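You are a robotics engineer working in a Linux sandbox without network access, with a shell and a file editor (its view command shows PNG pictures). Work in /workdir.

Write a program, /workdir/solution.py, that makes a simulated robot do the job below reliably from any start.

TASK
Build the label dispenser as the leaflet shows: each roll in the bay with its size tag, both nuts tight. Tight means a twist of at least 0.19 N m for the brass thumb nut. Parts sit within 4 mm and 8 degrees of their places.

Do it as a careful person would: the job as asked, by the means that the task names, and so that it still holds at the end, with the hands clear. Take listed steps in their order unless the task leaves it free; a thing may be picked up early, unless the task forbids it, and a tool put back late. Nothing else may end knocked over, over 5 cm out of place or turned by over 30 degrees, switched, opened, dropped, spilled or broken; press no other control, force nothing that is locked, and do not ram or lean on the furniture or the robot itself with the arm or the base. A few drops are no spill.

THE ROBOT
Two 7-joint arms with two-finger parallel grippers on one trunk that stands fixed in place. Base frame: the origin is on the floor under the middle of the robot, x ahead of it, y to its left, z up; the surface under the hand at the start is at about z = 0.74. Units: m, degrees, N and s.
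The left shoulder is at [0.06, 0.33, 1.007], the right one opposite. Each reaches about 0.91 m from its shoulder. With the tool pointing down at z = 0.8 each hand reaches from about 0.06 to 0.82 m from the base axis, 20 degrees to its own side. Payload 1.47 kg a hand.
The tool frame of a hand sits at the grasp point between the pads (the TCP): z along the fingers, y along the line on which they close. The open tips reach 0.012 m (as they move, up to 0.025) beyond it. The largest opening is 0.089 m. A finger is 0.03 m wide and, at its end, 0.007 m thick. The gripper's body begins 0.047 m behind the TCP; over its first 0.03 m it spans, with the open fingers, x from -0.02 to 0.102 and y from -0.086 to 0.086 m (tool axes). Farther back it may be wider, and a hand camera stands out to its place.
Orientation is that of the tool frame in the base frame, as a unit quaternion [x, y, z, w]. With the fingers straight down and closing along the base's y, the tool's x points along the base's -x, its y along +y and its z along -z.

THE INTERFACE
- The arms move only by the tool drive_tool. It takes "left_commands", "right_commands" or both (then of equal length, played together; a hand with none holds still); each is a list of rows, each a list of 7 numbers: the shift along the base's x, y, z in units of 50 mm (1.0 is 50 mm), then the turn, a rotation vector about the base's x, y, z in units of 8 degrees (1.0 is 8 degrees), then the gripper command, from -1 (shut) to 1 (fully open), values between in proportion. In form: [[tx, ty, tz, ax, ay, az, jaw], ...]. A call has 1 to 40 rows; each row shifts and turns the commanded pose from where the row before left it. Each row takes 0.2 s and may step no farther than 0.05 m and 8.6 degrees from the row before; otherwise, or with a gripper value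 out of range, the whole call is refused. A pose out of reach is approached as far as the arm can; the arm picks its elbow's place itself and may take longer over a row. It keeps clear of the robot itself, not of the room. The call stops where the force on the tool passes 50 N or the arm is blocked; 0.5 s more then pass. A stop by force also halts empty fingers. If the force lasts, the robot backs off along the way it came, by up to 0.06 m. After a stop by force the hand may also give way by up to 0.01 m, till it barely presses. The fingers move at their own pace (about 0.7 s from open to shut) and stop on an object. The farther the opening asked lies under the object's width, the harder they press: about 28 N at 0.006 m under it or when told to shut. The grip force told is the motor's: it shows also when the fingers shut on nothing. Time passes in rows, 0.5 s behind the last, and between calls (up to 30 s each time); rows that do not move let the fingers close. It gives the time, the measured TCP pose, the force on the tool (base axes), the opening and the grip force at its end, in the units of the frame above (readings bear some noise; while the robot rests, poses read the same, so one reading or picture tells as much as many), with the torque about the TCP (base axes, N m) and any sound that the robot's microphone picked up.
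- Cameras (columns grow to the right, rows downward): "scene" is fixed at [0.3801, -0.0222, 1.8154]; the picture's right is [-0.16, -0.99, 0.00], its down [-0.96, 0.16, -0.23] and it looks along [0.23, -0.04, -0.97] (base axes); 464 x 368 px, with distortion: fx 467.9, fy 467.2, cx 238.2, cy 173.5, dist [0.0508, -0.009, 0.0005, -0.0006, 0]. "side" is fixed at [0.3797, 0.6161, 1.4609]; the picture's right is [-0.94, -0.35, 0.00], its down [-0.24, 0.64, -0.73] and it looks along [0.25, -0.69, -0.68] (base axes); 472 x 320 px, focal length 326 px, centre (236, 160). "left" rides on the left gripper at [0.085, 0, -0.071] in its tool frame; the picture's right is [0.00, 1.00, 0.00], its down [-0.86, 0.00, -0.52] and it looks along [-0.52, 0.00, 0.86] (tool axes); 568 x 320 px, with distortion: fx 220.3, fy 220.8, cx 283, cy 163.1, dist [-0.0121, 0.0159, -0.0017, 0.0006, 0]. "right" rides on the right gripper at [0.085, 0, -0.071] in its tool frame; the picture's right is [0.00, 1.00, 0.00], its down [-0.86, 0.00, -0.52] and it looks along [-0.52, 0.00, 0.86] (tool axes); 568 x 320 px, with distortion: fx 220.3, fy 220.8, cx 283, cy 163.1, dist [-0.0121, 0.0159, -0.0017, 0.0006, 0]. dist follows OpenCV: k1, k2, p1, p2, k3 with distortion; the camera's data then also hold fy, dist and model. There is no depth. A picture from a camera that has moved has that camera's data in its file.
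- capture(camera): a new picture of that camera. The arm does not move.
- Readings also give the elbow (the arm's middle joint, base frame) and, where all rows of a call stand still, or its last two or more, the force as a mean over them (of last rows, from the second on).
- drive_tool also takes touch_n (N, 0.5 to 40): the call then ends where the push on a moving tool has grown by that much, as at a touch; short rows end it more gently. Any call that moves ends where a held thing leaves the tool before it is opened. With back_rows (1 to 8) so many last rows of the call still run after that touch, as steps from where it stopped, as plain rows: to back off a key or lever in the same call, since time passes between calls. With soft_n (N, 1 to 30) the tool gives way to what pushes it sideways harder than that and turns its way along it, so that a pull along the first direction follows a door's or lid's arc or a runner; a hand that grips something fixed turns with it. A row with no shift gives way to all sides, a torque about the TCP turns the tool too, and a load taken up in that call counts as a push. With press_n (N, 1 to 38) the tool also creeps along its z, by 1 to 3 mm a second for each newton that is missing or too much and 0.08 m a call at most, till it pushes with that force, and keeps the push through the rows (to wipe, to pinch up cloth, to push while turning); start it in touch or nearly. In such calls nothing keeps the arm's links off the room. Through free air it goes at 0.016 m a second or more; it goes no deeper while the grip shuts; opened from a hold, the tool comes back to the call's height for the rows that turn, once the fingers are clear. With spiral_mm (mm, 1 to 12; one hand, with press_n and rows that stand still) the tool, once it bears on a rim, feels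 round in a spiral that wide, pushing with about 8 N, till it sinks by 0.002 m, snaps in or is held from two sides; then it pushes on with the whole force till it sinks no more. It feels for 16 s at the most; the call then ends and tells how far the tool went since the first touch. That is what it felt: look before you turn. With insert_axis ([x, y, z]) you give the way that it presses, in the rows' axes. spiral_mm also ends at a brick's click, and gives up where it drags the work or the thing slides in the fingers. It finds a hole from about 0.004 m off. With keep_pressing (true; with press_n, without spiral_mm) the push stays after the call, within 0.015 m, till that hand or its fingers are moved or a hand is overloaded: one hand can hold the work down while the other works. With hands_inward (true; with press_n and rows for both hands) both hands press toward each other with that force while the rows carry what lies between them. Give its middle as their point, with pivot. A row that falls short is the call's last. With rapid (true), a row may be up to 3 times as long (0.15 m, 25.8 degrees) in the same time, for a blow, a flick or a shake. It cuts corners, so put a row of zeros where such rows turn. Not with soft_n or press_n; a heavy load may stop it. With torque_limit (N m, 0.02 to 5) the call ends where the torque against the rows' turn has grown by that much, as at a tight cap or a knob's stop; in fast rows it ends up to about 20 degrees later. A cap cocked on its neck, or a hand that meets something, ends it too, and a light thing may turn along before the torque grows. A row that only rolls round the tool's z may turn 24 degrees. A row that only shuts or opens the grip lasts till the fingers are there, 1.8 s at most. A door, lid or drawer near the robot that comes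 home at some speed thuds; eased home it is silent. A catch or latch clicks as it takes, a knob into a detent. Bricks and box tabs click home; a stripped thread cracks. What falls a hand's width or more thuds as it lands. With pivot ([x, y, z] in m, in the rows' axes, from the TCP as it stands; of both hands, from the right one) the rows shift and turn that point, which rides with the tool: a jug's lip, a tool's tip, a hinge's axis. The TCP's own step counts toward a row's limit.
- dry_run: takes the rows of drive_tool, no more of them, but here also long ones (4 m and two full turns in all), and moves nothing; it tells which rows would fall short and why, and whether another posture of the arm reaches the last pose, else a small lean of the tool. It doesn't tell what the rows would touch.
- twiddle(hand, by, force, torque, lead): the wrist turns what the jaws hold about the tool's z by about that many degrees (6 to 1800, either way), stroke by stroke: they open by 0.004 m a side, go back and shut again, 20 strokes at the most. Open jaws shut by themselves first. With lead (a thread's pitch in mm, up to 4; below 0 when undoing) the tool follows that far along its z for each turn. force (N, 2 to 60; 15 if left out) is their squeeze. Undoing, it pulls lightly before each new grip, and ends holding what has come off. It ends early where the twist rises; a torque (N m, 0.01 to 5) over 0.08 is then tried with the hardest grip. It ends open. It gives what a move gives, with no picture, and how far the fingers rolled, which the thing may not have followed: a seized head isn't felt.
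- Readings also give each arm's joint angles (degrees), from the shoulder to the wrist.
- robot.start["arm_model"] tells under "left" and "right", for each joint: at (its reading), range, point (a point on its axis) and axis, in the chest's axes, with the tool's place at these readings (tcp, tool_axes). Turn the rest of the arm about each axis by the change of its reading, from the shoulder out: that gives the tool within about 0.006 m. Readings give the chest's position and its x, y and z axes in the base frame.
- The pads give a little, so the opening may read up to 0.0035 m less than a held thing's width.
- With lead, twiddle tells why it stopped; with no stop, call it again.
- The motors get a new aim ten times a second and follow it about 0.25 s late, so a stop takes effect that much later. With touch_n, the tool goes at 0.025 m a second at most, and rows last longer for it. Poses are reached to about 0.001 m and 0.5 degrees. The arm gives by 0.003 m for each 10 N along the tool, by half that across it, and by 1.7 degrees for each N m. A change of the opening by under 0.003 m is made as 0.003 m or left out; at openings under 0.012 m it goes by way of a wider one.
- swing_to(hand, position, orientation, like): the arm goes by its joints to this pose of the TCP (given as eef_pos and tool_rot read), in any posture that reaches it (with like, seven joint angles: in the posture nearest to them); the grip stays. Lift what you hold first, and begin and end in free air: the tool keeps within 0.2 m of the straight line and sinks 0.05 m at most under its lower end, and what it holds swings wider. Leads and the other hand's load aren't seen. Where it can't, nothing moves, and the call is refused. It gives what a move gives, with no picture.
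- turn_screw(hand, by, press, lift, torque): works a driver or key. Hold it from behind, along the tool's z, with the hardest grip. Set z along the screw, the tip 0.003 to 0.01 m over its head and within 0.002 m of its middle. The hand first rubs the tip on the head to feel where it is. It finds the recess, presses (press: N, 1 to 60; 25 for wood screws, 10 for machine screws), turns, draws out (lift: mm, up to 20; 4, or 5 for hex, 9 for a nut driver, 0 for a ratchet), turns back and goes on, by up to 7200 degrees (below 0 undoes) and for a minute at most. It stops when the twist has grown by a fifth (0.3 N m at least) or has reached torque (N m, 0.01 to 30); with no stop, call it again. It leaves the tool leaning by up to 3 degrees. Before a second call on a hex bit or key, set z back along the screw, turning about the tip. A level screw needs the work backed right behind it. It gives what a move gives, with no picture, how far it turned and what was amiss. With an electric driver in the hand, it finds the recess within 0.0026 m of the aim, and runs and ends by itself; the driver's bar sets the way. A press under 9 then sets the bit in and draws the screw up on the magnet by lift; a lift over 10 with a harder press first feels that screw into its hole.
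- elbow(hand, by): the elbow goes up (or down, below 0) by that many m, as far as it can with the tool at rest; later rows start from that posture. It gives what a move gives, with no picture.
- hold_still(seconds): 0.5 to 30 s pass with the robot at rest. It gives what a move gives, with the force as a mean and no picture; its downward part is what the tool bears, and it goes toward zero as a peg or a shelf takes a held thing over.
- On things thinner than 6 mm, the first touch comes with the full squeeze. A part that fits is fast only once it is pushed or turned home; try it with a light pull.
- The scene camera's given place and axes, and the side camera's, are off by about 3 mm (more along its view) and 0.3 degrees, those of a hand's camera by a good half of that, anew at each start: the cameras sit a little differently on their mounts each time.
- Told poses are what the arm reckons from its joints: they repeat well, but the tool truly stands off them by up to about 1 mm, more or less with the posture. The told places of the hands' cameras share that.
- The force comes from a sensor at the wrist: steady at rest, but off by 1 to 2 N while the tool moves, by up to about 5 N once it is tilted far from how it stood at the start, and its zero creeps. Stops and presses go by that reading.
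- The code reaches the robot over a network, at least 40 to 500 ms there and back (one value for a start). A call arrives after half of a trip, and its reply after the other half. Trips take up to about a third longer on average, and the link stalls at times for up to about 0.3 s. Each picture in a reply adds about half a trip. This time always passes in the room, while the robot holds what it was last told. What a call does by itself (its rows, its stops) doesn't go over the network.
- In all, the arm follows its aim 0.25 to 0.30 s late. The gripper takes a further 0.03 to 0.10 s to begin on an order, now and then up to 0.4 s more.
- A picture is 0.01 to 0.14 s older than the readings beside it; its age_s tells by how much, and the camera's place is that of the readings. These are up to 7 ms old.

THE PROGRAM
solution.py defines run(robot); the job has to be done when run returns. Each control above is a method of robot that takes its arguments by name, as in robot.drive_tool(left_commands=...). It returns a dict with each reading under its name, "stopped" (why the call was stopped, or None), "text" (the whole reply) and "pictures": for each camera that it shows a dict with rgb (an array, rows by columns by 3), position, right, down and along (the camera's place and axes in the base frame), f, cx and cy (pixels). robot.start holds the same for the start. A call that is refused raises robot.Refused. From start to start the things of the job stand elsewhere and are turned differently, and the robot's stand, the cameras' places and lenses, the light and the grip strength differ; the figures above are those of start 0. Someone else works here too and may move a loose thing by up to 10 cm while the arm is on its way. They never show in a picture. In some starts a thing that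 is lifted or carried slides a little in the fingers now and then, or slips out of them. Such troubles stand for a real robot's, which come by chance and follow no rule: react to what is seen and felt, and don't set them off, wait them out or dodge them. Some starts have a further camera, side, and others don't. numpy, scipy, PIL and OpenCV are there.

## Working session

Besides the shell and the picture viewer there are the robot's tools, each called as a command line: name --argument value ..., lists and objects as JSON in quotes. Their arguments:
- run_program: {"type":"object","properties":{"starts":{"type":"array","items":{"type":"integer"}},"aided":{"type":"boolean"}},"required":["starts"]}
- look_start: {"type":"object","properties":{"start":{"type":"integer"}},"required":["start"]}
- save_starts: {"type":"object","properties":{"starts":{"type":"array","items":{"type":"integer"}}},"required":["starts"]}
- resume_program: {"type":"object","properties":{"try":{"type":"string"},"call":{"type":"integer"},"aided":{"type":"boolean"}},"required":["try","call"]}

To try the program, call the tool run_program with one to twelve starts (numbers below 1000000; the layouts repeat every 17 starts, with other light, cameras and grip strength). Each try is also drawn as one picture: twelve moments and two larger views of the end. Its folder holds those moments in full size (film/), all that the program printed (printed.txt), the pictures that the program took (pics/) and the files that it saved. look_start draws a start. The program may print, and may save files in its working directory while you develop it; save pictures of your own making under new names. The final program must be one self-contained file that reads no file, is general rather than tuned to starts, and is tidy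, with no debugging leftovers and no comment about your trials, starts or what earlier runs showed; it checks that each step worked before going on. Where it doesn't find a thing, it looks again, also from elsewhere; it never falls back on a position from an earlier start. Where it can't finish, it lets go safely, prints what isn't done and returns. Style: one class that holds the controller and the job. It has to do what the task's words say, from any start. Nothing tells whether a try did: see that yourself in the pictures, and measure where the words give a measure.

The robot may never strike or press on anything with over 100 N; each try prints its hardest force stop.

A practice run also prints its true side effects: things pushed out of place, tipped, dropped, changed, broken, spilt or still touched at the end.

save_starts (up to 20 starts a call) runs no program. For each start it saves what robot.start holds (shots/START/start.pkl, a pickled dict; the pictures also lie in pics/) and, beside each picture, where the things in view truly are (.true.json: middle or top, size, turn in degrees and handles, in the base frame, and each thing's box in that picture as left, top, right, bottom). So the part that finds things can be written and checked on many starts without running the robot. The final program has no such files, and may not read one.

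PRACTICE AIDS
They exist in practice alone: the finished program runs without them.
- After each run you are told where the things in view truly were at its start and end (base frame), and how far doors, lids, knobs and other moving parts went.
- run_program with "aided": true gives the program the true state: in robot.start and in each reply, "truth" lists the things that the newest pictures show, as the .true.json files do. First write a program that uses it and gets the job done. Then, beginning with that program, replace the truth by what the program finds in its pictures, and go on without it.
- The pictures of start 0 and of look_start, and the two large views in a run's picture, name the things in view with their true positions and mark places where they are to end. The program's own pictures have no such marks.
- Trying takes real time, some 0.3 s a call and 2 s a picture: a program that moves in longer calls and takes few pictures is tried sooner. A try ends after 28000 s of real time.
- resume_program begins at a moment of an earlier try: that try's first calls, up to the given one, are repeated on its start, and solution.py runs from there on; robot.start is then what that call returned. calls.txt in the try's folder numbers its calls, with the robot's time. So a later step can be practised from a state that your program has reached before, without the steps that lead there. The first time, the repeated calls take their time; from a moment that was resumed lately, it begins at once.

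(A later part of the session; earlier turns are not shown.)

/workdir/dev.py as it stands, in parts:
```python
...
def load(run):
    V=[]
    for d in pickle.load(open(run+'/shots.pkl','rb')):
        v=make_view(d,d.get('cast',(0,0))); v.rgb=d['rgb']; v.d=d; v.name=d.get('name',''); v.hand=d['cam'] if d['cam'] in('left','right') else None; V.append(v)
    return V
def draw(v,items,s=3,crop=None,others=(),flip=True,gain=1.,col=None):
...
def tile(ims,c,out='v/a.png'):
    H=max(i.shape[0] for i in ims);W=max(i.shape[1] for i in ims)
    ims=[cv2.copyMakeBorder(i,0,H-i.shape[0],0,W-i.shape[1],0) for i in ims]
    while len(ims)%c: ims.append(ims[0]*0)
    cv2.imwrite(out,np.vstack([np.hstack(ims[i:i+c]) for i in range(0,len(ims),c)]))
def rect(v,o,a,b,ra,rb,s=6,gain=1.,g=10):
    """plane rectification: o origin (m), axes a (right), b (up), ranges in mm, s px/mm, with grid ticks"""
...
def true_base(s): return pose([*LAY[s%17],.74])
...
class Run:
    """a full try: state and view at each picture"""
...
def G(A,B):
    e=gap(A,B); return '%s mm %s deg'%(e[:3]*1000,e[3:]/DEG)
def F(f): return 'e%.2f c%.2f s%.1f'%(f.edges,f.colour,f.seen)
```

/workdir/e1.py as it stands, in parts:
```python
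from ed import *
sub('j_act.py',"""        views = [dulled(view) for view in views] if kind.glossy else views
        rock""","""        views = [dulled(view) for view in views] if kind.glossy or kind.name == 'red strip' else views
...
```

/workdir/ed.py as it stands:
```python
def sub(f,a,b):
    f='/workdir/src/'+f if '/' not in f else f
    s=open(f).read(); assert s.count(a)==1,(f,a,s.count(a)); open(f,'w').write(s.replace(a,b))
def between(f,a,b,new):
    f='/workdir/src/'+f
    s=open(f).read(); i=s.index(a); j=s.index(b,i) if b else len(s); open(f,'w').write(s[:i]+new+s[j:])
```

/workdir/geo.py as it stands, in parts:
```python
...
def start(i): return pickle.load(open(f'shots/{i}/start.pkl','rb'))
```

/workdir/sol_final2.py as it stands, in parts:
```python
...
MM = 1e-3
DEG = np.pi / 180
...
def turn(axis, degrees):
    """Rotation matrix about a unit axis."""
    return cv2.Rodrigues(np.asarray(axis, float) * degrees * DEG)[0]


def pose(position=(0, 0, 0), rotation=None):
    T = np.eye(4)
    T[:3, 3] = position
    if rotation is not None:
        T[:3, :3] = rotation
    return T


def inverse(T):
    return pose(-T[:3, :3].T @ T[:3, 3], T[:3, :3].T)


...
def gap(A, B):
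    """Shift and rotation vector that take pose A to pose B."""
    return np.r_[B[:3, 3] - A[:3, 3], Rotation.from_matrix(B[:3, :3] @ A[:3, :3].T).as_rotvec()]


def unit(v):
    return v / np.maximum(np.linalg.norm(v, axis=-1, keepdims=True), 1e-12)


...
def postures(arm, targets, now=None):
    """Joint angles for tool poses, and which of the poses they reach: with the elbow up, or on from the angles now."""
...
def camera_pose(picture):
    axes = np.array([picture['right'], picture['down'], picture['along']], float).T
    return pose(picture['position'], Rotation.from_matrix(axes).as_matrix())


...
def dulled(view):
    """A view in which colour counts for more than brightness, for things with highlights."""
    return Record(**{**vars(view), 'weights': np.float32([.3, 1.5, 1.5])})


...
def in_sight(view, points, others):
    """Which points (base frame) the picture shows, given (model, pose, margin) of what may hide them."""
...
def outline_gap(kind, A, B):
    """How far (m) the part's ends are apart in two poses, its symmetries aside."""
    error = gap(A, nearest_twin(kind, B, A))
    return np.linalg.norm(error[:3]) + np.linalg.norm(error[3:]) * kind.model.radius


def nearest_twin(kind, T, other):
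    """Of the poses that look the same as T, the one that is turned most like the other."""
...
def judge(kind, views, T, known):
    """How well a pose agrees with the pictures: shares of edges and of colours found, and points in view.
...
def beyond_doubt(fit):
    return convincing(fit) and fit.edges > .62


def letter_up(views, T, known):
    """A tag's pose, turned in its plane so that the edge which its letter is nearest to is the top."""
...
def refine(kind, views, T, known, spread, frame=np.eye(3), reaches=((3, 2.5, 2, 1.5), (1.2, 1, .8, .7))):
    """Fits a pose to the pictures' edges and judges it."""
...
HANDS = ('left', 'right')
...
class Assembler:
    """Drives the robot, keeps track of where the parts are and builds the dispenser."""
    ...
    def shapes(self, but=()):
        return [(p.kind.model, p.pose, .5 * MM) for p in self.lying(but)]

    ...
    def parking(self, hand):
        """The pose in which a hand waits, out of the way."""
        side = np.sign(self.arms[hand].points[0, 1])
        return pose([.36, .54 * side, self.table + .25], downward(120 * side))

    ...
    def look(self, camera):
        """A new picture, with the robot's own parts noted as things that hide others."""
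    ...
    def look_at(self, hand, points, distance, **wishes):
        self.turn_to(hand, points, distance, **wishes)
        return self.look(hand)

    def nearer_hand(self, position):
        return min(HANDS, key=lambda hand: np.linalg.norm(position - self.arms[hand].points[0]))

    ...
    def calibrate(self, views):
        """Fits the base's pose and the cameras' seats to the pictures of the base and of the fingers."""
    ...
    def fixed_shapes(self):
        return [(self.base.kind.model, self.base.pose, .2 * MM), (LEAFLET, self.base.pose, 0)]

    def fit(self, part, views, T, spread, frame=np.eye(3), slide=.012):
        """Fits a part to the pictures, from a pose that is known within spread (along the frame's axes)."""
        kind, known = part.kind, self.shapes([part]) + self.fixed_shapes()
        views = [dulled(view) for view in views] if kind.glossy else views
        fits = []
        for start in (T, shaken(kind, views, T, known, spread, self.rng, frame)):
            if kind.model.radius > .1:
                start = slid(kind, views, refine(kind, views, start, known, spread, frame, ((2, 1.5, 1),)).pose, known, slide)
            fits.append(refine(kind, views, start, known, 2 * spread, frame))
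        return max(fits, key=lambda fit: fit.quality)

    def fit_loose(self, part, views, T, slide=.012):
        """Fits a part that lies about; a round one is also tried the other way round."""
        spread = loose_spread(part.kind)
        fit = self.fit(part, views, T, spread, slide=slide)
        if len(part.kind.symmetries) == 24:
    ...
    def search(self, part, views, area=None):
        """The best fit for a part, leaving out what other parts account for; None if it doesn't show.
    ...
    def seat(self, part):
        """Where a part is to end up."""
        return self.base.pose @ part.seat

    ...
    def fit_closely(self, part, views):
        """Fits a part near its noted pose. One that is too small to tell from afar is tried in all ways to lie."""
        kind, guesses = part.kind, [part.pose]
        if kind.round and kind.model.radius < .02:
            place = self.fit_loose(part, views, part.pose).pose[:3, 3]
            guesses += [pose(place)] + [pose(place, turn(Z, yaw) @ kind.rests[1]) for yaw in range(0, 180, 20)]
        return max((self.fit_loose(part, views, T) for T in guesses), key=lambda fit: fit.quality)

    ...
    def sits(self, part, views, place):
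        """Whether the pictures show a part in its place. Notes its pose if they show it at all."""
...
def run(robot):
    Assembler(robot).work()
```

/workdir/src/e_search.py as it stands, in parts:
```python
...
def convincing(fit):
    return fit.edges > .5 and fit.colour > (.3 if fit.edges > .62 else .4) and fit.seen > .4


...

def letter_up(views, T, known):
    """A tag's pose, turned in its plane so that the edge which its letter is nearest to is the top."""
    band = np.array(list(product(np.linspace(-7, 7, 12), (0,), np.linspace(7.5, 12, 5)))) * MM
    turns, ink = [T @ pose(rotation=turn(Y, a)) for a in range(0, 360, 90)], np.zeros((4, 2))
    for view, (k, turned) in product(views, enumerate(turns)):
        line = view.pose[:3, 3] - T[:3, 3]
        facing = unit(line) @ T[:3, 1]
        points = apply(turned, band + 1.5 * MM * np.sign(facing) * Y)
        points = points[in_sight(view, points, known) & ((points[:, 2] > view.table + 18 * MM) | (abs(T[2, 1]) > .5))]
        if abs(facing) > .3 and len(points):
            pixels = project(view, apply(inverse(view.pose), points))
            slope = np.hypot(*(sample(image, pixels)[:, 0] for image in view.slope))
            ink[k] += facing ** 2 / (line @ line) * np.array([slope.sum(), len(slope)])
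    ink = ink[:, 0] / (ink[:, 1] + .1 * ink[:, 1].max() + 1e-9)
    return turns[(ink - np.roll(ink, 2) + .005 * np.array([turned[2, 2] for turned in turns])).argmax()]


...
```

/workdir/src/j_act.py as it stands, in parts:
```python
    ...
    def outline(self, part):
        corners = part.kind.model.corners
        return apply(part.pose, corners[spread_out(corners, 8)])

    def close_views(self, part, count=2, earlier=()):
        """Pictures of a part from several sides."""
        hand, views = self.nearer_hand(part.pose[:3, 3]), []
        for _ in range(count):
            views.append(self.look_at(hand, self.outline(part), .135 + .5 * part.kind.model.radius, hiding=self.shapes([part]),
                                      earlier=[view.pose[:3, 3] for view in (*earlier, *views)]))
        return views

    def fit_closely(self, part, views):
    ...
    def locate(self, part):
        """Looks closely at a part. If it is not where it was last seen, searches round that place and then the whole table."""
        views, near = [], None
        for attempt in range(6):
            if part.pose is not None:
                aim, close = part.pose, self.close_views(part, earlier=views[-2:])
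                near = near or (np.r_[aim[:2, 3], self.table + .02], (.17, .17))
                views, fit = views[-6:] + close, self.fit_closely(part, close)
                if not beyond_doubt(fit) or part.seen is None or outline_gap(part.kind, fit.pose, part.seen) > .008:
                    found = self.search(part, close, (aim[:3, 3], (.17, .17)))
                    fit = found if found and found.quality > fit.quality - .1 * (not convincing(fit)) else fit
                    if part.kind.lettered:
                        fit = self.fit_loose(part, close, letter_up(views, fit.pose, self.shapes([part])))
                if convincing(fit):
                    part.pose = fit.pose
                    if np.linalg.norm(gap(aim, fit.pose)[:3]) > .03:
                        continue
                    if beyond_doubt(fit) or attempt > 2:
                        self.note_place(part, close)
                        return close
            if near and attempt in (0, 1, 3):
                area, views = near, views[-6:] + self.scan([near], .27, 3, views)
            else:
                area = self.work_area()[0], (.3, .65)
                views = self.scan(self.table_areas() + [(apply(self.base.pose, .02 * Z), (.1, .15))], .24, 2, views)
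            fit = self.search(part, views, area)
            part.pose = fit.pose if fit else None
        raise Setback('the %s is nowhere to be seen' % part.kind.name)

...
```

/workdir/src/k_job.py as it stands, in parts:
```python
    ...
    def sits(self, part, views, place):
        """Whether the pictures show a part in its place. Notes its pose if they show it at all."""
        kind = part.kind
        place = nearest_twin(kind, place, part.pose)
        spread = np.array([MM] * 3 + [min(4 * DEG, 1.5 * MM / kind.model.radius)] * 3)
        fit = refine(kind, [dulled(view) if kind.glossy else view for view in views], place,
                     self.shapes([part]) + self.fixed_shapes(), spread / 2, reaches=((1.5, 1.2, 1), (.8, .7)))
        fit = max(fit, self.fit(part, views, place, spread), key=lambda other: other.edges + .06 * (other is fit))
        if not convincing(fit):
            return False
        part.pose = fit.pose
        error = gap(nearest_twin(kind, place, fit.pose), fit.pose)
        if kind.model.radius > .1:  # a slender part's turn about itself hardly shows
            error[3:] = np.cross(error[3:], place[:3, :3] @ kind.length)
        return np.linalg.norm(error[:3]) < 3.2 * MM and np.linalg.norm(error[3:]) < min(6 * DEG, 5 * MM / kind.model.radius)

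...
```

```bash
cd /workdir && cat dev.py; cat runs/032_start213/pics/958_right.json; echo; ls runs/032_start213/pics | grep png | sort -n | head -14 | tr '\n' ' '; echo; grep -l letter_up t*.py; awk '$1>=690 && $1<=790' runs/032_start213/calls.txt | awk '{printf "%s %s %s | ", $1,$2,substr($4,1,5)} NR%10==0{print ""}'
```

```text
import pickle,glob,sys
open('/tmp/all.py','w').write(''.join(open(_f).read() for _f in sorted(glob.glob('/workdir/src/[a-y]_*.py')))); exec(compile(open('/tmp/all.py').read(),'/tmp/all.py','exec'))
np.set_printoptions(suppress=True,precision=2,linewidth=200)
def load(run):
    V=[]
    for d in pickle.load(open(run+'/shots.pkl','rb')):
        v=make_view(d,d.get('cast',(0,0))); v.rgb=d['rgb']; v.d=d; v.name=d.get('name',''); v.hand=d['cam'] if d['cam'] in('left','right') else None; V.append(v)
    return V
def draw(v,items,s=3,crop=None,others=(),flip=True,gain=1.,col=None):
    im=np.clip(v.rgb*gain,0,255).astype(np.uint8)[:,:,::-1]
    im=cv2.resize(np.ascontiguousarray(im),None,fx=s,fy=s,interpolation=cv2.INTER_CUBIC); allp=[]
    for k,(m,T) in enumerate(items):
        p,t=visible_edges(v,m,T,others)
        if not len(p): continue
        uv=project(v,apply(inverse(v.pose)@T,p)); allp.append(uv)
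        for u in (uv+.5)*s-.5: cv2.circle(im,(int(u[0]*16),int(u[1]*16)),14,col or [(0,255,0),(255,0,255),(0,255,255),(255,255,0)][k%4],-1,cv2.LINE_AA,4)
    if crop is not None:
        if isinstance(crop,tuple) and len(crop)==3:
            c=project(v,apply(inverse(v.pose),crop[0])); w,h=crop[1:]
            x0=int(np.clip(c[0]-w/2,0,v.size[0]-w)); y0=int(np.clip(c[1]-h/2,0,v.size[1]-h)); crop=(x0,y0,x0+w,y0+h)
        im=im[int(crop[1]*s):int(crop[3]*s),int(crop[0]*s):int(crop[2]*s)]
    return np.ascontiguousarray(im[::-1,::-1]) if flip and v.hand else im
def tile(ims,c,out='v/a.png'):
    H=max(i.shape[0] for i in ims);W=max(i.shape[1] for i in ims)
    ims=[cv2.copyMakeBorder(i,0,H-i.shape[0],0,W-i.shape[1],0) for i in ims]
    while len(ims)%c: ims.append(ims[0]*0)
    cv2.imwrite(out,np.vstack([np.hstack(ims[i:i+c]) for i in range(0,len(ims),c)]))
def rect(v,o,a,b,ra,rb,s=6,gain=1.,g=10):
    """plane rectification: o origin (m), axes a (right), b (up), ranges in mm, s px/mm, with grid ticks"""
    A,B=np.meshgrid(np.arange(ra[0],ra[1],1/s),np.arange(rb[1],rb[0],-1/s))
    P=np.array(o)+(A[...,None]*a+B[...,None]*b)*MM
    uv=project(v,apply(inverse(v.pose),P)).astype(np.float32)
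    im=np.clip(cv2.remap(v.rgb,uv,None,cv2.INTER_CUBIC)*gain,0,255).astype(np.uint8)[:,:,::-1].copy()
    for i in range(-(-ra[0]//g)*g,ra[1],g):
        cv2.putText(im,str(i),(int((i-ra[0])*s),10),0,.35,(0,255,0))
        for j in range(-(-rb[0]//g)*g,rb[1],g):
            cv2.drawMarker(im,(int((i-ra[0])*s),int((rb[1]-j)*s)),(0,255,0),0,5)
    for j in range(-(-rb[0]//g)*g,rb[1],g): cv2.putText(im,str(j),(0,int((rb[1]-j)*s)),0,.35,(0,255,0))
    return im
import time
class Replay:
    """feeds saved shots to an Assembler"""
    def __init__(s,run,start=None):
        s.shots=pickle.load(open(run+'/shots.pkl','rb'))
        try: s.start=pickle.load(open(run+'/start.pkl','rb'))
        except FileNotFoundError: s.start=pickle.load(open('shots/%s/start.pkl'%run.split('start')[-1],'rb'))
        s.a=Assembler(s)
    def capture(s,camera): return {'pictures':{camera:s.d}}
    def view(s,i):
        s.d=d=s.shots[i]; a=s.a
        for h in HANDS:
            a.state[h+'_eef_pos']=d['tools'][h][:3,3]; a.state[h+'_tool_rot']=Rotation.from_matrix(d['tools'][h][:3,:3]).as_quat()
            a.state[h+'_joint angles']=d['joints'][h]; a.state[h+'_opening']=d['openings'][h]*MM
        a.cast[d['cam']]=d['cast']
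        v=a.look(d['cam']); v.rgb=d['rgb']; v.hand=d['cam'] if d['cam']!='scene' else None; v.d=d; v.index=i
        return v
LAY={0:(.65,-.1),1:(.6,-.15),2:(.65,-.05),3:(.5,-.05),4:(.6,0),5:(.5,0),6:(.55,0),7:(.6,0),8:(.55,-.1),9:(.65,-.1),10:(.5,0),11:(.6,0),12:(.65,0),13:(.5,0),14:(.55,0),15:(.5,-.1),16:(.6,0)}
def true_base(s): return pose([*LAY[s%17],.74])
import json
NAME={'notched cheek':'cheek','roll divider':'divider','bed roller':'roller','peel bar':'silver strip','brake bar':'red strip','brass thumb nut':'nut'}
for _a,_b in(('small','S'),('medium','M'),('large','L'),('extra large','XL')): NAME[_a+' size roll']=_b+' roll'; NAME[_a+' size tag']=_b+' tag'
def truth(s):
    out=[]
    for f in glob.glob('shots/%d/pics/*.true.json'%(s%17))+glob.glob('shots/%d/pics/*.true.json'%(s%17+17)):
        d=json.load(open(f)); d=d if isinstance(d,list) else d.get('things',d)
        for t in d:
            if t['name'] in NAME and not any(o['name']==t['name'] and np.linalg.norm(np.subtract(o['centre'],t['centre']))<.005 for o in out): out.append(t)
    return out
def survey_views(run):
    R=Replay(run); st=pickle.load(open(run+'/state.pkl','rb')); a=R.a
    a.mount.update(st['mount']); a.base.pose=st['base']; a.table=st['base'][2,3]
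    return a,[R.view(i) for i in range(len(R.shots))]
def tpose(t):
    n=NAME[t['name']]; y=t['yaw']
    R=turn(Z,y+90) if n in('cheek','divider') else turn(Z,y+90)@turn(X,90) if 'roll ' in n+' ' else turn(Z,y+90)@turn(X,90) if n=='roller' else turn(Z,y)
    return n,pose(t['centre'],R)
class Run:
    """a full try: state and view at each picture"""
    def __init__(s,run):
        if not run.startswith('runs'): run=glob.glob('runs/%s*'%run)[0]
        s.shots=pickle.load(open(run+'/shots.pkl','rb')); s.start=pickle.load(open(run+'/start.pkl','rb')); s.snaps=pickle.load(open(run+'/snaps.pkl','rb'))
        s.n=int(run.split('start')[-1]); s.a=Assembler(s); s.final=s.snaps[-1]
    def capture(s,camera): return {'pictures':{camera:s.pic}}
    def at(s,i):
        d=s.shots[i]; a=s.a; n=d['snap']
        for h in HANDS:
            a.state[h+'_eef_pos']=d['tools'][h][:3,3]; a.state[h+'_tool_rot']=Rotation.from_matrix(d['tools'][h][:3,:3]).as_quat()
            a.state[h+'_joint angles']=d['joints'][h]; a.state[h+'_opening']=d['openings'][h]*MM
        m=n if n["base"] is not None and (i>6 or n["call"]>100) else s.final
        a.base.pose=m['base']; a.table=m['table']; a.mount=dict(m['mount']); a.drift.update(m.get('drift',{})); a.cast=dict(s.final['cast']); a.jaw=dict(n['jaw'])
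        for h in HANDS: a.misreadings[h]=[-a.drift[h]]
        for p,x in zip(a.parts,n['parts']): p.pose,p.hold,p.done=x; p.seen=p.pose; p.width=p.kind.width
        a.held={h:None if k is None else a.parts[k] for h,k in n['held'].items()}
        return a
    def view(s,i):
        a=s.at(i); d=s.shots[i]; s.pic=dict(d,rgb=cv2.imdecode(d['rgb'],1))
        v=a.look(d['cam']); v.rgb=s.pic['rgb']; v.hand=d['cam'] if d['cam']!='scene' else None; v.d=d; v.index=i; v.tool=v.told@inverse(a.lens[v.hand]) if v.hand else None
        return v
def G(A,B):
    e=gap(A,B); return '%s mm %s deg'%(e[:3]*1000,e[3:]/DEG)
def F(f): return 'e%.2f c%.2f s%.1f'%(f.edges,f.colour,f.seen)
{"position": [0.4548, 0.0328, 0.8985], "right": [0.3402, 0.9404, 0.0009], "down": [0.378, -0.1375, 0.9156], "along": [0.8611, -0.3111, -0.4022], "f": 220.3, "cx": 283.0, "cy": 163.1, "fy": 220.8, "dist": [-0.0121, 0.0159, -0.0017, 0.0006, 0], "model": "radial", "age_s": 0.083}
000_left.png 000_right.png 000_scene.png 000_side.png 007_scene.png 011_right.png 014_right.png 017_right.png 021_left.png 025_left.png 029_left.png 032_right.png 034_right.png 037_right.png 
t52.py
690 1565.4 drive | 691 1565.6 captu | 692 1568.3 swing | 693 1568.6 captu | 694 1572.5 swing | 695 1574.3 drive | 696 1575.5 hold_ | 697 1575.8 captu | 698 1577.3 drive | 699 1582.5 drive | 
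700 1584.0 drive | 701 1586.6 drive | 702 1588.8 drive | 703 1590.0 hold_ | 704 1591.7 drive | 705 1593.3 swing | 706 1596.1 drive | 707 1597.9 drive | 708 1600.0 swing | 709 1601.4 drive | 
710 1606.0 swing | 711 1607.1 drive | 712 1608.7 drive | 713 1609.0 captu | 714 1610.4 drive | 715 1614.8 swing | 716 1615.0 captu | 717 1619.0 swing | 718 1619.2 captu | 719 1621.5 swing | 
720 1622.7 drive | 721 1622.9 captu | 722 1629.1 swing | 723 1631.7 swing | 724 1633.1 drive | 725 1634.3 hold_ | 726 1634.5 captu | 727 1636.0 drive | 728 1644.8 drive | 729 1646.2 drive | 
730 1648.1 drive | 731 1650.3 drive | 732 1652.1 swing | 733 1653.8 swing | 734 1655.4 drive | 735 1657.1 swing | 736 1660.3 drive | 737 1662.1 drive | 738 1664.9 swing | 739 1667.7 swing | 
740 1667.9 captu | 741 1668.2 captu | 742 1669.9 drive | 743 1671.1 drive | 744 1672.3 drive | 745 1673.5 drive | 746 1674.7 drive | 747 1677.2 drive | 748 1679.8 drive | 749 1682.0 drive | 
750 1684.6 drive | 751 1684.8 captu | 752 1685.2 captu | 753 1686.9 drive | 754 1689.7 swing | 755 1691.7 drive | 756 1691.9 captu | 757 1696.1 swing | 758 1696.4 captu | 759 1699.6 swing | 
760 1702.2 swing | 761 1704.5 swing | 762 1705.9 drive | 763 1707.1 hold_ | 764 1707.3 captu | 765 1708.9 drive | 766 1710.0 drive | 767 1711.2 drive | 768 1716.4 drive | 769 1718.0 drive | 
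770 1719.8 drive | 771 1722.0 drive | 772 1723.6 drive | 773 1725.9 swing | 774 1729.9 drive | 775 1731.7 drive | 776 1735.1 swing | 777 1738.5 swing | 778 1738.8 captu | 779 1739.1 captu | 
780 1740.8 drive | 781 1742.0 drive | 782 1743.1 drive | 783 1744.3 drive | 784 1745.5 drive | 785 1746.7 drive | 786 1749.5 drive | 787 1751.0 drive | 788 1752.4 drive | 789 1755.0 drive | 
790 1755.2 captu | 
```

```bash
cd /workdir && export OMP_NUM_THREADS=1 OPENBLAS_NUM_THREADS=1 && cat >> dev.py <<'E'
class Pics:
    """a try of the final build: only its pictures"""
    def __init__(s,run):
        s.n=int(run.split('start')[-1]); s.start=pickle.load(open('shots/%d/start.pkl'%s.n,'rb')); s.a=a=Assembler(s)
        s.files={int(f.split('/')[-1].split('_')[0]):f for f in glob.glob('runs/%s/pics/*.png'%run)}
        ids=[i for i in sorted(s.files) if i and 'scene' not in s.files[i]][:6]
        a.base.pose=true_base(s.n); a.calibrate([s.view(i) for i in ids])
    def capture(s,camera): return {'pictures':{camera:s.pic}}
    def view(s,i,opening=88.8):
        a=s.a; f=s.files[i]; cam=f[:-4].split('_')[-1]; s.pic=dict(json.load(open(f[:-3]+'json')),rgb=cv2.imread(f)[:,:,::-1].copy())
        for h in HANDS:
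            T=camera_pose(s.pic)@inverse(a.lens[h]) if h==cam else a.parking(h)
            a.state[h+'_eef_pos']=T[:3,3]; a.state[h+'_tool_rot']=Rotation.from_matrix(T[:3,:3]).as_quat(); a.state[h+'_opening']=opening*MM
            a.state[h+'_joint angles']=postures(a.arms[h],a.parking(h))[0][0]
        v=a.look(cam); v.rgb=s.pic['rgb']; v.hand=cam; v.index=i
        return v
E
cat > t81.py <<'E'
from dev import *
P=Pics('032_start213'); a=P.a; print(a.base.pose[:3,3])
for p in a.parts: p.pose=p.seen=a.seat(p); p.done=True
tag=a.parts[14]; goal=a.seat(tag); print(tag.kind.name)
ims=[]
for ids in ([776,779],[781,784],[776,779,781,784],[940,942,944,947,949,951],[956,958],[963,965],[1050,1052],[1135,1138],[1140,1143,1145],[1148,1151]):
    for p in a.parts[15:]: p.pose=a.seat(p) if ids[0]>900 else None
    V=[P.view(i) for i in ids]; tag.pose=goal
    f=a.fit_closely(tag,V); s=a.search(tag,V,(goal[:3,3],(.17,.17)))
    ang=lambda T: '%s mm, roll %.0f'%((T-goal)[:3,3]*1000,np.degrees(np.arctan2(T[1,2],T[2,2])))
    print(ids,'\n  close',F(f),ang(f.pose),'\n  search',s and (F(s),ang(s.pose)))
    if s: print('  letter',ang(letter_up(V,s.pose,a.shapes([tag]))))
    tag.pose=goal; print('  sits',a.sits(tag,V,goal),ang(tag.pose),F(judge(tag.kind,V,tag.pose,a.shapes([tag])+a.fixed_shapes())))
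    for v in V: ims.append(rect(v,goal[:3,3],-Y,Z,(-28,28),(-22,28),4))
tile(ims,7)
E
python t81.py
```

```text
[ 0.65 -0.1   0.74]
S tag
[776, 779] 
  close e0.82 c0.95 s0.9 [-0.03 -0.22  1.17] mm, roll 6 
  search ('e0.86 c0.94 s1.0', '[-0.   -1.3   3.62] mm, roll -71')
  letter [-0.   -1.3   3.62] mm, roll 19
  sits True [0.06 0.26 0.24] mm, roll 1 e0.82 c0.95 s0.9
[781, 784] 
  close e0.00 c0.50 s0.0 [0. 0. 0.] mm, roll -0 
  search None
  sits False [0. 0. 0.] mm, roll -0 e0.00 c0.50 s0.0
[776, 779, 781, 784] 
  close e0.85 c0.95 s0.8 [ 0.16 -0.97  1.99] mm, roll 12 
  search ('e0.85 c0.94 s0.8', '[ 0.25 -0.17  1.78] mm, roll 17')
  letter [ 0.25 -0.17  1.78] mm, roll 17
  sits True [0.06 0.26 0.24] mm, roll 1 e0.82 c0.95 s0.9
[940, 942, 944, 947, 949, 951] 
  close e0.75 c0.80 s2.8 [ 0.6  -1.18  3.15] mm, roll 18 
  search ('e0.77 c0.80 s2.9', '[ 0.4  -1.24  3.61] mm, roll 20')
  letter [ 0.4  -1.24  3.61] mm, roll -70
  sits False [ 0.46 -0.84  3.14] mm, roll 17 e0.72 c0.80 s2.9
[956, 958] 
  close e0.56 c0.86 s1.0 [0.53 0.16 1.85] mm, roll 10 
  search ('e0.95 c0.80 s1.2', '[ 0.06 -0.43  3.92] mm, roll 108')
  letter [ 0.06 -0.43  3.92] mm, roll -72
  sits False [0.81 0.27 2.77] mm, roll 17 e0.69 c0.85 s1.1
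[963, 965] 
  close e0.68 c0.66 s1.1 [0.74 0.71 1.68] mm, roll 9 
  search ('e0.75 c0.71 s1.2', '[ 0.25 -0.45  2.36] mm, roll 17')
  letter [ 0.25 -0.45  2.36] mm, roll 17
  sits False [ 0.29 -0.44  2.31] mm, roll 17 e0.75 c0.71 s1.2
[1050, 1052] 
  close e0.82 c0.79 s1.2 [-0.77 -1.2   3.34] mm, roll 17 
  search ('e0.81 c0.83 s1.3', '[-0.27 -1.2   4.2 ] mm, roll -73')
  letter [-0.27 -1.2   4.2 ] mm, roll -73
  sits False [-0.82 -1.17  3.37] mm, roll 17 e0.82 c0.79 s1.2
[1135, 1138] 
  close e0.54 c0.79 s0.9 [-0.56 -1.06  1.03] mm, roll 5 
  search ('e0.74 c0.81 s1.1', '[-0.04 -2.9   3.57] mm, roll 21')
  letter [-0.04 -2.9   3.57] mm, roll -69
  sits False [ 0.44 -3.65  3.43] mm, roll 7 e0.61 c0.76 s1.0
[1140, 1143, 1145] 
  close e0.61 c0.80 s1.7 [-1.84  0.74  3.03] mm, roll 5 
  search ('e0.75 c0.88 s1.9', '[ 1.47 -2.85  3.2 ] mm, roll 19')
  letter [ 1.47 -2.85  3.2 ] mm, roll -71
  sits False [-0.43 -1.09  2.99] mm, roll 12 e0.56 c0.86 s1.8
[1148, 1151] 
  close e0.61 c0.62 s0.9 [ 0.05 -0.04 -0.93] mm, roll 7 
  search ('e0.78 c0.69 s0.9', '[ 0.18 -2.38  2.66] mm, roll -70')
  letter [ 0.18 -2.38  2.66] mm, roll -70
  sits False [-0.78 -1.54  0.88] mm, roll 17 e0.77 c0.69 s0.8
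```

View /workdir/v/a.png

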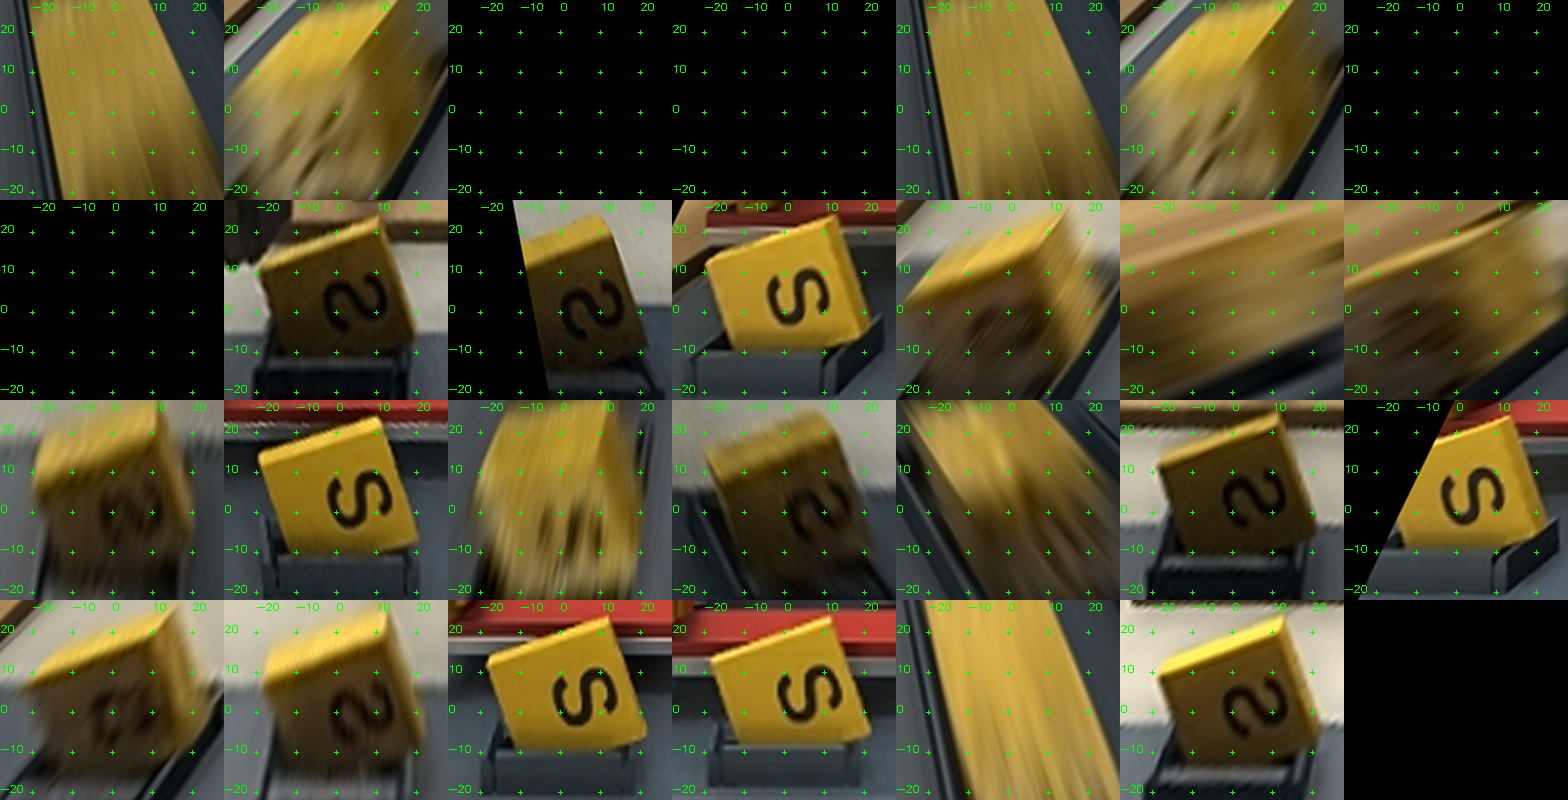

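```bash
cd /workdir && export OMP_NUM_THREADS=1 OPENBLAS_NUM_THREADS=1 && cp -r src src_bak032 && python - <<'E'
from ed import *
sub('j_act.py','''    def close_views(self, part, count=2, earlier=()):
        """Pictures of a part from several sides."""
        hand, views = self.nearer_hand(part.pose[:3, 3]), []
        for _ in range(count):
            views.append(self.look_at(hand, self.outline(part), .135 + .5 * part.kind.model.radius, hiding=self.shapes([part]),
                                      earlier=[view.pose[:3, 3] for view in (*earlier, *views)]))
        return views
''','''    def close_views(self, part, earlier=(), facing=None):
        """Pictures of a part from two sides; the first along a line, if one is given."""
        hand, views = self.nearer_hand(part.pose[:3, 3]), []
        for line in (facing, None):
            views.append(self.look_at(hand, self.outline(part), .135 + .5 * part.kind.model.radius, hiding=self.shapes([part]),
                                      earlier=[view.pose[:3, 3] for view in (*earlier, *views)], facing=line))
        return views
''')
sub('j_act.py','''        views, near = [], None
        for attempt in range(6):
            if part.pose is not None:
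                aim, close = part.pose, self.close_views(part, earlier=views[-2:])
''','''        views, near, face = [], None, None
        for attempt in range(6):
            if part.pose is not None:
                aim, close = part.pose, self.close_views(part, views[-2:] if face is None else (), face)
''')
sub('j_act.py','''                    if part.kind.lettered:
                        fit = self.fit_loose(part, close, letter_up(views, fit.pose, self.shapes([part])))
                if convincing(fit):
                    part.pose = fit.pose
                    if np.linalg.norm(gap(aim, fit.pose)[:3]) > .03:
                        continue
''','''                    if part.kind.lettered:  # seen edge on, a tag shows neither its letter nor how it leans in its plane
                        fit = self.fit_loose(part, close, letter_up(views, fit.pose, self.shapes([part])))
                        unread = attempt < 2 and not any(shows_face(view, fit.pose, self.shapes([part])) for view in close)
                        face = fit.pose[:3, 1] if unread else None
                if convincing(fit):
                    part.pose = fit.pose
                    if np.linalg.norm(gap(aim, fit.pose)[:3]) > .03 or face is not None:
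                        continue
''')
sub('e_search.py','''def letter_up(views''','''def shows_face(view, T, known):
    return abs(unit(view.pose[:3, 3] - T[:3, 3]) @ T[:3, 1]) > .6 and in_sight(view, T[None, :3, 3], known)[0]


def letter_up(views''')
E
grep -n "close_views" src/*.py; grep -c . runs/031_start204/log.txt; grep -A30 "===== 11" runs/031_start204/log.txt | cut -c1-150 | grep -E "=====|sits"; tail -14 runs/031_start204/log.txt | cut -c1-150; ls runs/*/snaps.pkl | wc -l; ls -d runs/02[2-6]* | wc -l
```

```text
src/j_act.py:8:    def close_views(self, part, earlier=(), facing=None):
src/j_act.py:38:                aim, close = part.pose, self.close_views(part, views[-2:] if face is None else (), face)
src/k_job.py:81:        if not self.sits(nut, self.close_views(nut), seat):
242
c533  p105 t1111 cpu 123 ===== 11 XL tag
c571  p114 t1168 cpu 126   sits True e0.94 c0.89 s1.1 [0.4 0.1 0.2] mm [0.5 0.8 0.4] deg
c571  p114 t1168 cpu 126 ===== 12 L tag
c612  p123 t1230 cpu 128   sits True e0.85 c0.96 s1.0 [ 0.3 -0.1 -0.4] mm [-1.1  0.1 -0.1] deg
c612  p123 t1230 cpu 128 ===== 13 M tag
c645  p130 t1287 cpu 130   sits True e0.87 c0.85 s1.1 [ 0.  -0.  -0.1] mm [-0.4  0.9  0.2] deg
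c843  p170 t1614 cpu 149    short 1.2 F [ 0.8  1.  -0.7]
c847  p172 t1617 cpu 150   sits False e0.86 c0.10 s0.7 [-0.3 -0.2 -0.3] mm [-0.2  0.  -0.1] deg
c855  p174 t1628 cpu 151   locate S roll e0.84 c0.50 s1.1 [682.8  -1.4 801.7] axis [ -0.  -10.    0.1] moved 1.5
c855  p174 t1628 cpu 153   search S roll 2 e0.84 c0.50 s1.1 [682.9  -1.4 801.7] [-0.9 10.   0.1]
c855  p174 t1628 cpu 154   sits True e0.80 c0.50 s1.1 [ 0.3 -1.3 -0.1] mm [ 1.4 -0.   0.1] deg
c869  p180 t1650 cpu 155   sits True e0.79 c0.89 s2.2 [ 0.5 -0.2  0.5] mm [ 1.3 -0.3  1.5] deg
c869  p180 t1650 cpu 155   sits True e0.74 c0.96 s2.8 [-0.1  0.   0.5] mm [-0.6  1.4 -0.4] deg
c869  p180 t1650 cpu 156   sits True e0.72 c0.97 s3.1 [ 0.5 -0.1  0.5] mm [-0.2 -0.1 -0.1] deg
c869  p180 t1650 cpu 156   sits True e0.73 c0.86 s2.7 [ 0.4 -0.6  0.8] mm [0.1 0.2 0.1] deg
c869  p180 t1650 cpu 156   sits True e0.76 c0.62 s2.4 [-0.2  0.2  0.1] mm [ 0.8 -0.   0.4] deg
c869  p180 t1650 cpu 157   sits True e0.77 c0.74 s2.3 [-0.4 -0.1  0.1] mm [-0.6  0.  -0.4] deg
c869  p180 t1650 cpu 157   sits True e0.80 c0.44 s2.1 [-0.1 -1.7 -0.5] mm [-0.1  0.   0.3] deg
c869  p180 t1650 cpu 158   sits True e0.82 c0.76 s1.7 [-0.2 -0.6 -0.3] mm [-0.9  0.  -0.6] deg
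c871  p180 t1658 cpu 158 end wall 2029
62
31
```

```bash
cd /workdir && export OMP_NUM_THREADS=1 OPENBLAS_NUM_THREADS=1 && python - <<'E'
from ed import *
sub('j_act.py','''                if not beyond_doubt(fit) or part.seen is None or outline_gap(part.kind, fit.pose, part.seen) > .008:
                    found''','''                astray = part.seen is None or outline_gap(part.kind, fit.pose, part.seen) > .008
                if astray or face is not None or not beyond_doubt(fit):
                    found''')
between('k_job.py','''        kind = part.kind
        place = nearest_twin''','''        error = gap(nearest_twin(kind, place, fit.pose), fit.pose)''','''        kind, known = part.kind, self.shapes([part]) + self.fixed_shapes()
        place = nearest_twin(kind, place, part.pose)
        spread = np.array([MM] * 3 + [min(4 * DEG, 1.5 * MM / kind.model.radius)] * 3)
        near = refine(kind, [dulled(view) if kind.glossy else view for view in views], place, known, spread / 2,
                      reaches=((1.5, 1.2, 1), (.8, .7)))
        starts = [place] + [place @ pose(3 * MM * Z, turn(Y, a)) for a in (-18, 18) if kind.lettered]  # on a corner in its slot
        fit = max(near, *(self.fit(part, views, T, spread) for T in starts), key=lambda other: other.edges + .06 * (other is near))
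        if not convincing(fit):
            return False
        if kind.lettered and any(shows_face(view, fit.pose, known) for view in views):
            fit.pose = letter_up(views, fit.pose, known)
        part.pose = fit.pose
''')
E
cat > t82.py <<'E'
from dev import *
import re
bad=n=faced=0
for run in sorted(glob.glob('runs/031_*')+glob.glob('runs/026_*')+glob.glob('runs/025_*')):
    R=Run(run); L=open(run+'/log.txt').read().split('\n'); cur=None; out=[]; cases=[]
    for i,l in enumerate(L):
        m=re.search(r'===== (\d+)',l)
        if m: cur=int(m.group(1))
        if 'sits True' in l and cur in (11,12,13,14) and '=====' in L[i+1]:
            p=int(re.search(r' p(\d+)',l).group(1)); cases.append((cur,[p-2,p-1]))
    N=len(R.shots); cases+=[(k,list(range(N-6,N))) for k in (11,12,13,14)]
    for k,ids in cases:
        V=[R.view(i) for i in ids]; a=R.a; part=a.parts[k]; goal=a.seat(part); part.pose=goal
        f=any(shows_face(v,goal,a.shapes([part])+a.fixed_shapes()) for v in V); ok=a.sits(part,V,goal); n+=1; faced+=f
        if not ok: bad+=1; print(run,k,ids,'faced',f,G(nearest_twin(part.kind,goal,part.pose),part.pose))
        out.append(int(f))
    print(run,out,flush=True)
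print(n,faced,bad)
E
python t82.py; python t81.py | grep -E "^\[|sits"
```

```text
runs/025_start106 [0, 0, 0, 0, 1, 1, 1, 1]
runs/025_start137 [1, 1, 1, 1, 1, 0, 0, 0]
runs/025_start139 [0, 1, 1, 1, 1, 1, 1, 0]
runs/025_start146 [1, 1, 1, 1, 1, 1, 1, 0]
runs/025_start151 [1, 1, 1, 1, 1, 1, 1, 1]
runs/025_start155 12 [126, 127] faced True [0.67 0.18 5.74] mm [-164.71    0.08   -0.49] deg
runs/025_start155 [1, 1, 1, 1, 0, 0, 0, 0]
runs/026_start172 [1, 1, 1, 1, 0, 1, 1, 1]
runs/026_start174 [1, 1, 1, 1, 1, 1, 1, 1]
runs/026_start176 [1, 1, 1, 0, 0, 1, 1, 0]
runs/026_start177 [0, 0, 0, 0, 0, 1, 1, 0]
runs/026_start178 11 [192, 193] faced True [-1.43  2.3  -4.25] mm [ 3.65 -0.35 -0.11] deg
runs/026_start178 12 [214, 215] faced True [-0.73  1.34  1.54] mm [-88.65  -0.36  -1.38] deg
runs/026_start178 14 [240, 241] faced True [ 0.39 -1.25 -1.96] mm [ -0.14 -11.07  -0.02] deg
runs/026_start178 [1, 1, 0, 1, 1, 1, 1, 1]
runs/026_start179 [1, 1, 1, 1, 1, 0, 0, 0]
runs/026_start180 [1, 1, 1, 1, 0, 0, 0, 0]
runs/026_start181 [0, 1, 0, 1, 1, 1, 1, 0]
runs/026_start182 [1, 1, 1, 0, 0, 1, 1, 1]
runs/026_start183 [1, 1, 1, 1, 1, 1, 1, 0]
runs/026_start184 [1, 1, 1, 1, 1, 1, 1, 1]
runs/026_start185 12 [185, 186, 187, 188, 189, 190] faced False [-2.18  0.22  2.77] mm [-10.88   9.07   0.88] deg
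runs/026_start185 [1, 1, 1, 1, 0, 0, 0, 0]
runs/031_start187 [1, 1, 1, 1, 1, 1, 0, 1]
runs/031_start196 [1, 1, 1, 1, 1, 1, 1, 1]
runs/031_start204 [1, 1, 1, 1, 1, 0, 0, 0]
runs/031_start205 [1, 1, 1, 1, 1, 1, 1, 0]
runs/031_start206 [1, 1, 1, 1, 0, 0, 0, 0]
runs/031_start207 [1, 1, 1, 1, 1, 1, 1, 0]
192 140 5
[ 0.65 -0.1   0.74]
[776, 779] 
  sits True [0.06 0.26 0.24] mm, roll 1 e0.82 c0.95 s0.9
[781, 784] 
  sits False [0. 0. 0.] mm, roll -0 e0.00 c0.50 s0.0
[776, 779, 781, 784] 
  sits True [0.06 0.26 0.24] mm, roll 1 e0.82 c0.95 s0.9
[940, 942, 944, 947, 949, 951] 
  sits False [ 0.4  -1.25  3.56] mm, roll 20 e0.77 c0.80 s2.9
[956, 958] 
  sits False [-0.09 -1.75  3.38] mm, roll -72 e0.57 c0.79 s1.2
[963, 965] 
  sits False [ 0.22 -0.52  2.37] mm, roll 17 e0.75 c0.71 s1.2
[1050, 1052] 
  sits False [-0.77 -1.19  3.33] mm, roll 17 e0.82 c0.79 s1.2
[1135, 1138] 
  sits False [-0.04 -2.89  3.57] mm, roll 21 e0.74 c0.81 s1.1
[1140, 1143, 1145] 
  sits False [ 1.48 -2.85  3.21] mm, roll -71 e0.55 c0.80 s1.9
[1148, 1151] 
  sits False [-0.66 -1.62  0.95] mm, roll 17 e0.78 c0.69 s0.8
```

```bash
cd /workdir && export OMP_NUM_THREADS=1 OPENBLAS_NUM_THREADS=1 && cat > t83.py <<'E'
from dev import *
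ims=[]
for run,k,ids in (('025_start155',12,[126,127]),('026_start178',11,[192,193]),('026_start178',12,[214,215]),('026_start178',14,[240,241]),('026_start185',12,[185,186,187,188,189,190])):
    R=Run(run); V=[R.view(i) for i in ids]; a=R.a; part=a.parts[k]; goal=a.seat(part); part.pose=goal
    known=a.shapes([part])+a.fixed_shapes()
    print(run,k,a.sits(part,V,goal),F(judge(part.kind,V,part.pose,known)),'goal',F(judge(part.kind,V,goal,known)))
    for v in V: ims.append(draw(v,[(part.kind.model,goal),(part.kind.model,part.pose)],3,(goal[:3,3],90,80)))
tile(ims,6)
E
python t83.py
```

```text
025_start155 12 False e0.79 c0.95 s1.1 goal e0.60 c0.96 s1.1
026_start178 11 False e0.88 c0.93 s1.0 goal e0.34 c0.75 s1.1
026_start178 12 False e0.79 c0.93 s0.9 goal e0.35 c0.96 s0.9
026_start178 14 True e0.73 c0.51 s1.0 goal e0.23 c0.32 s0.9
026_start185 12 False e0.73 c0.80 s0.9 goal e0.53 c0.69 s1.1
```

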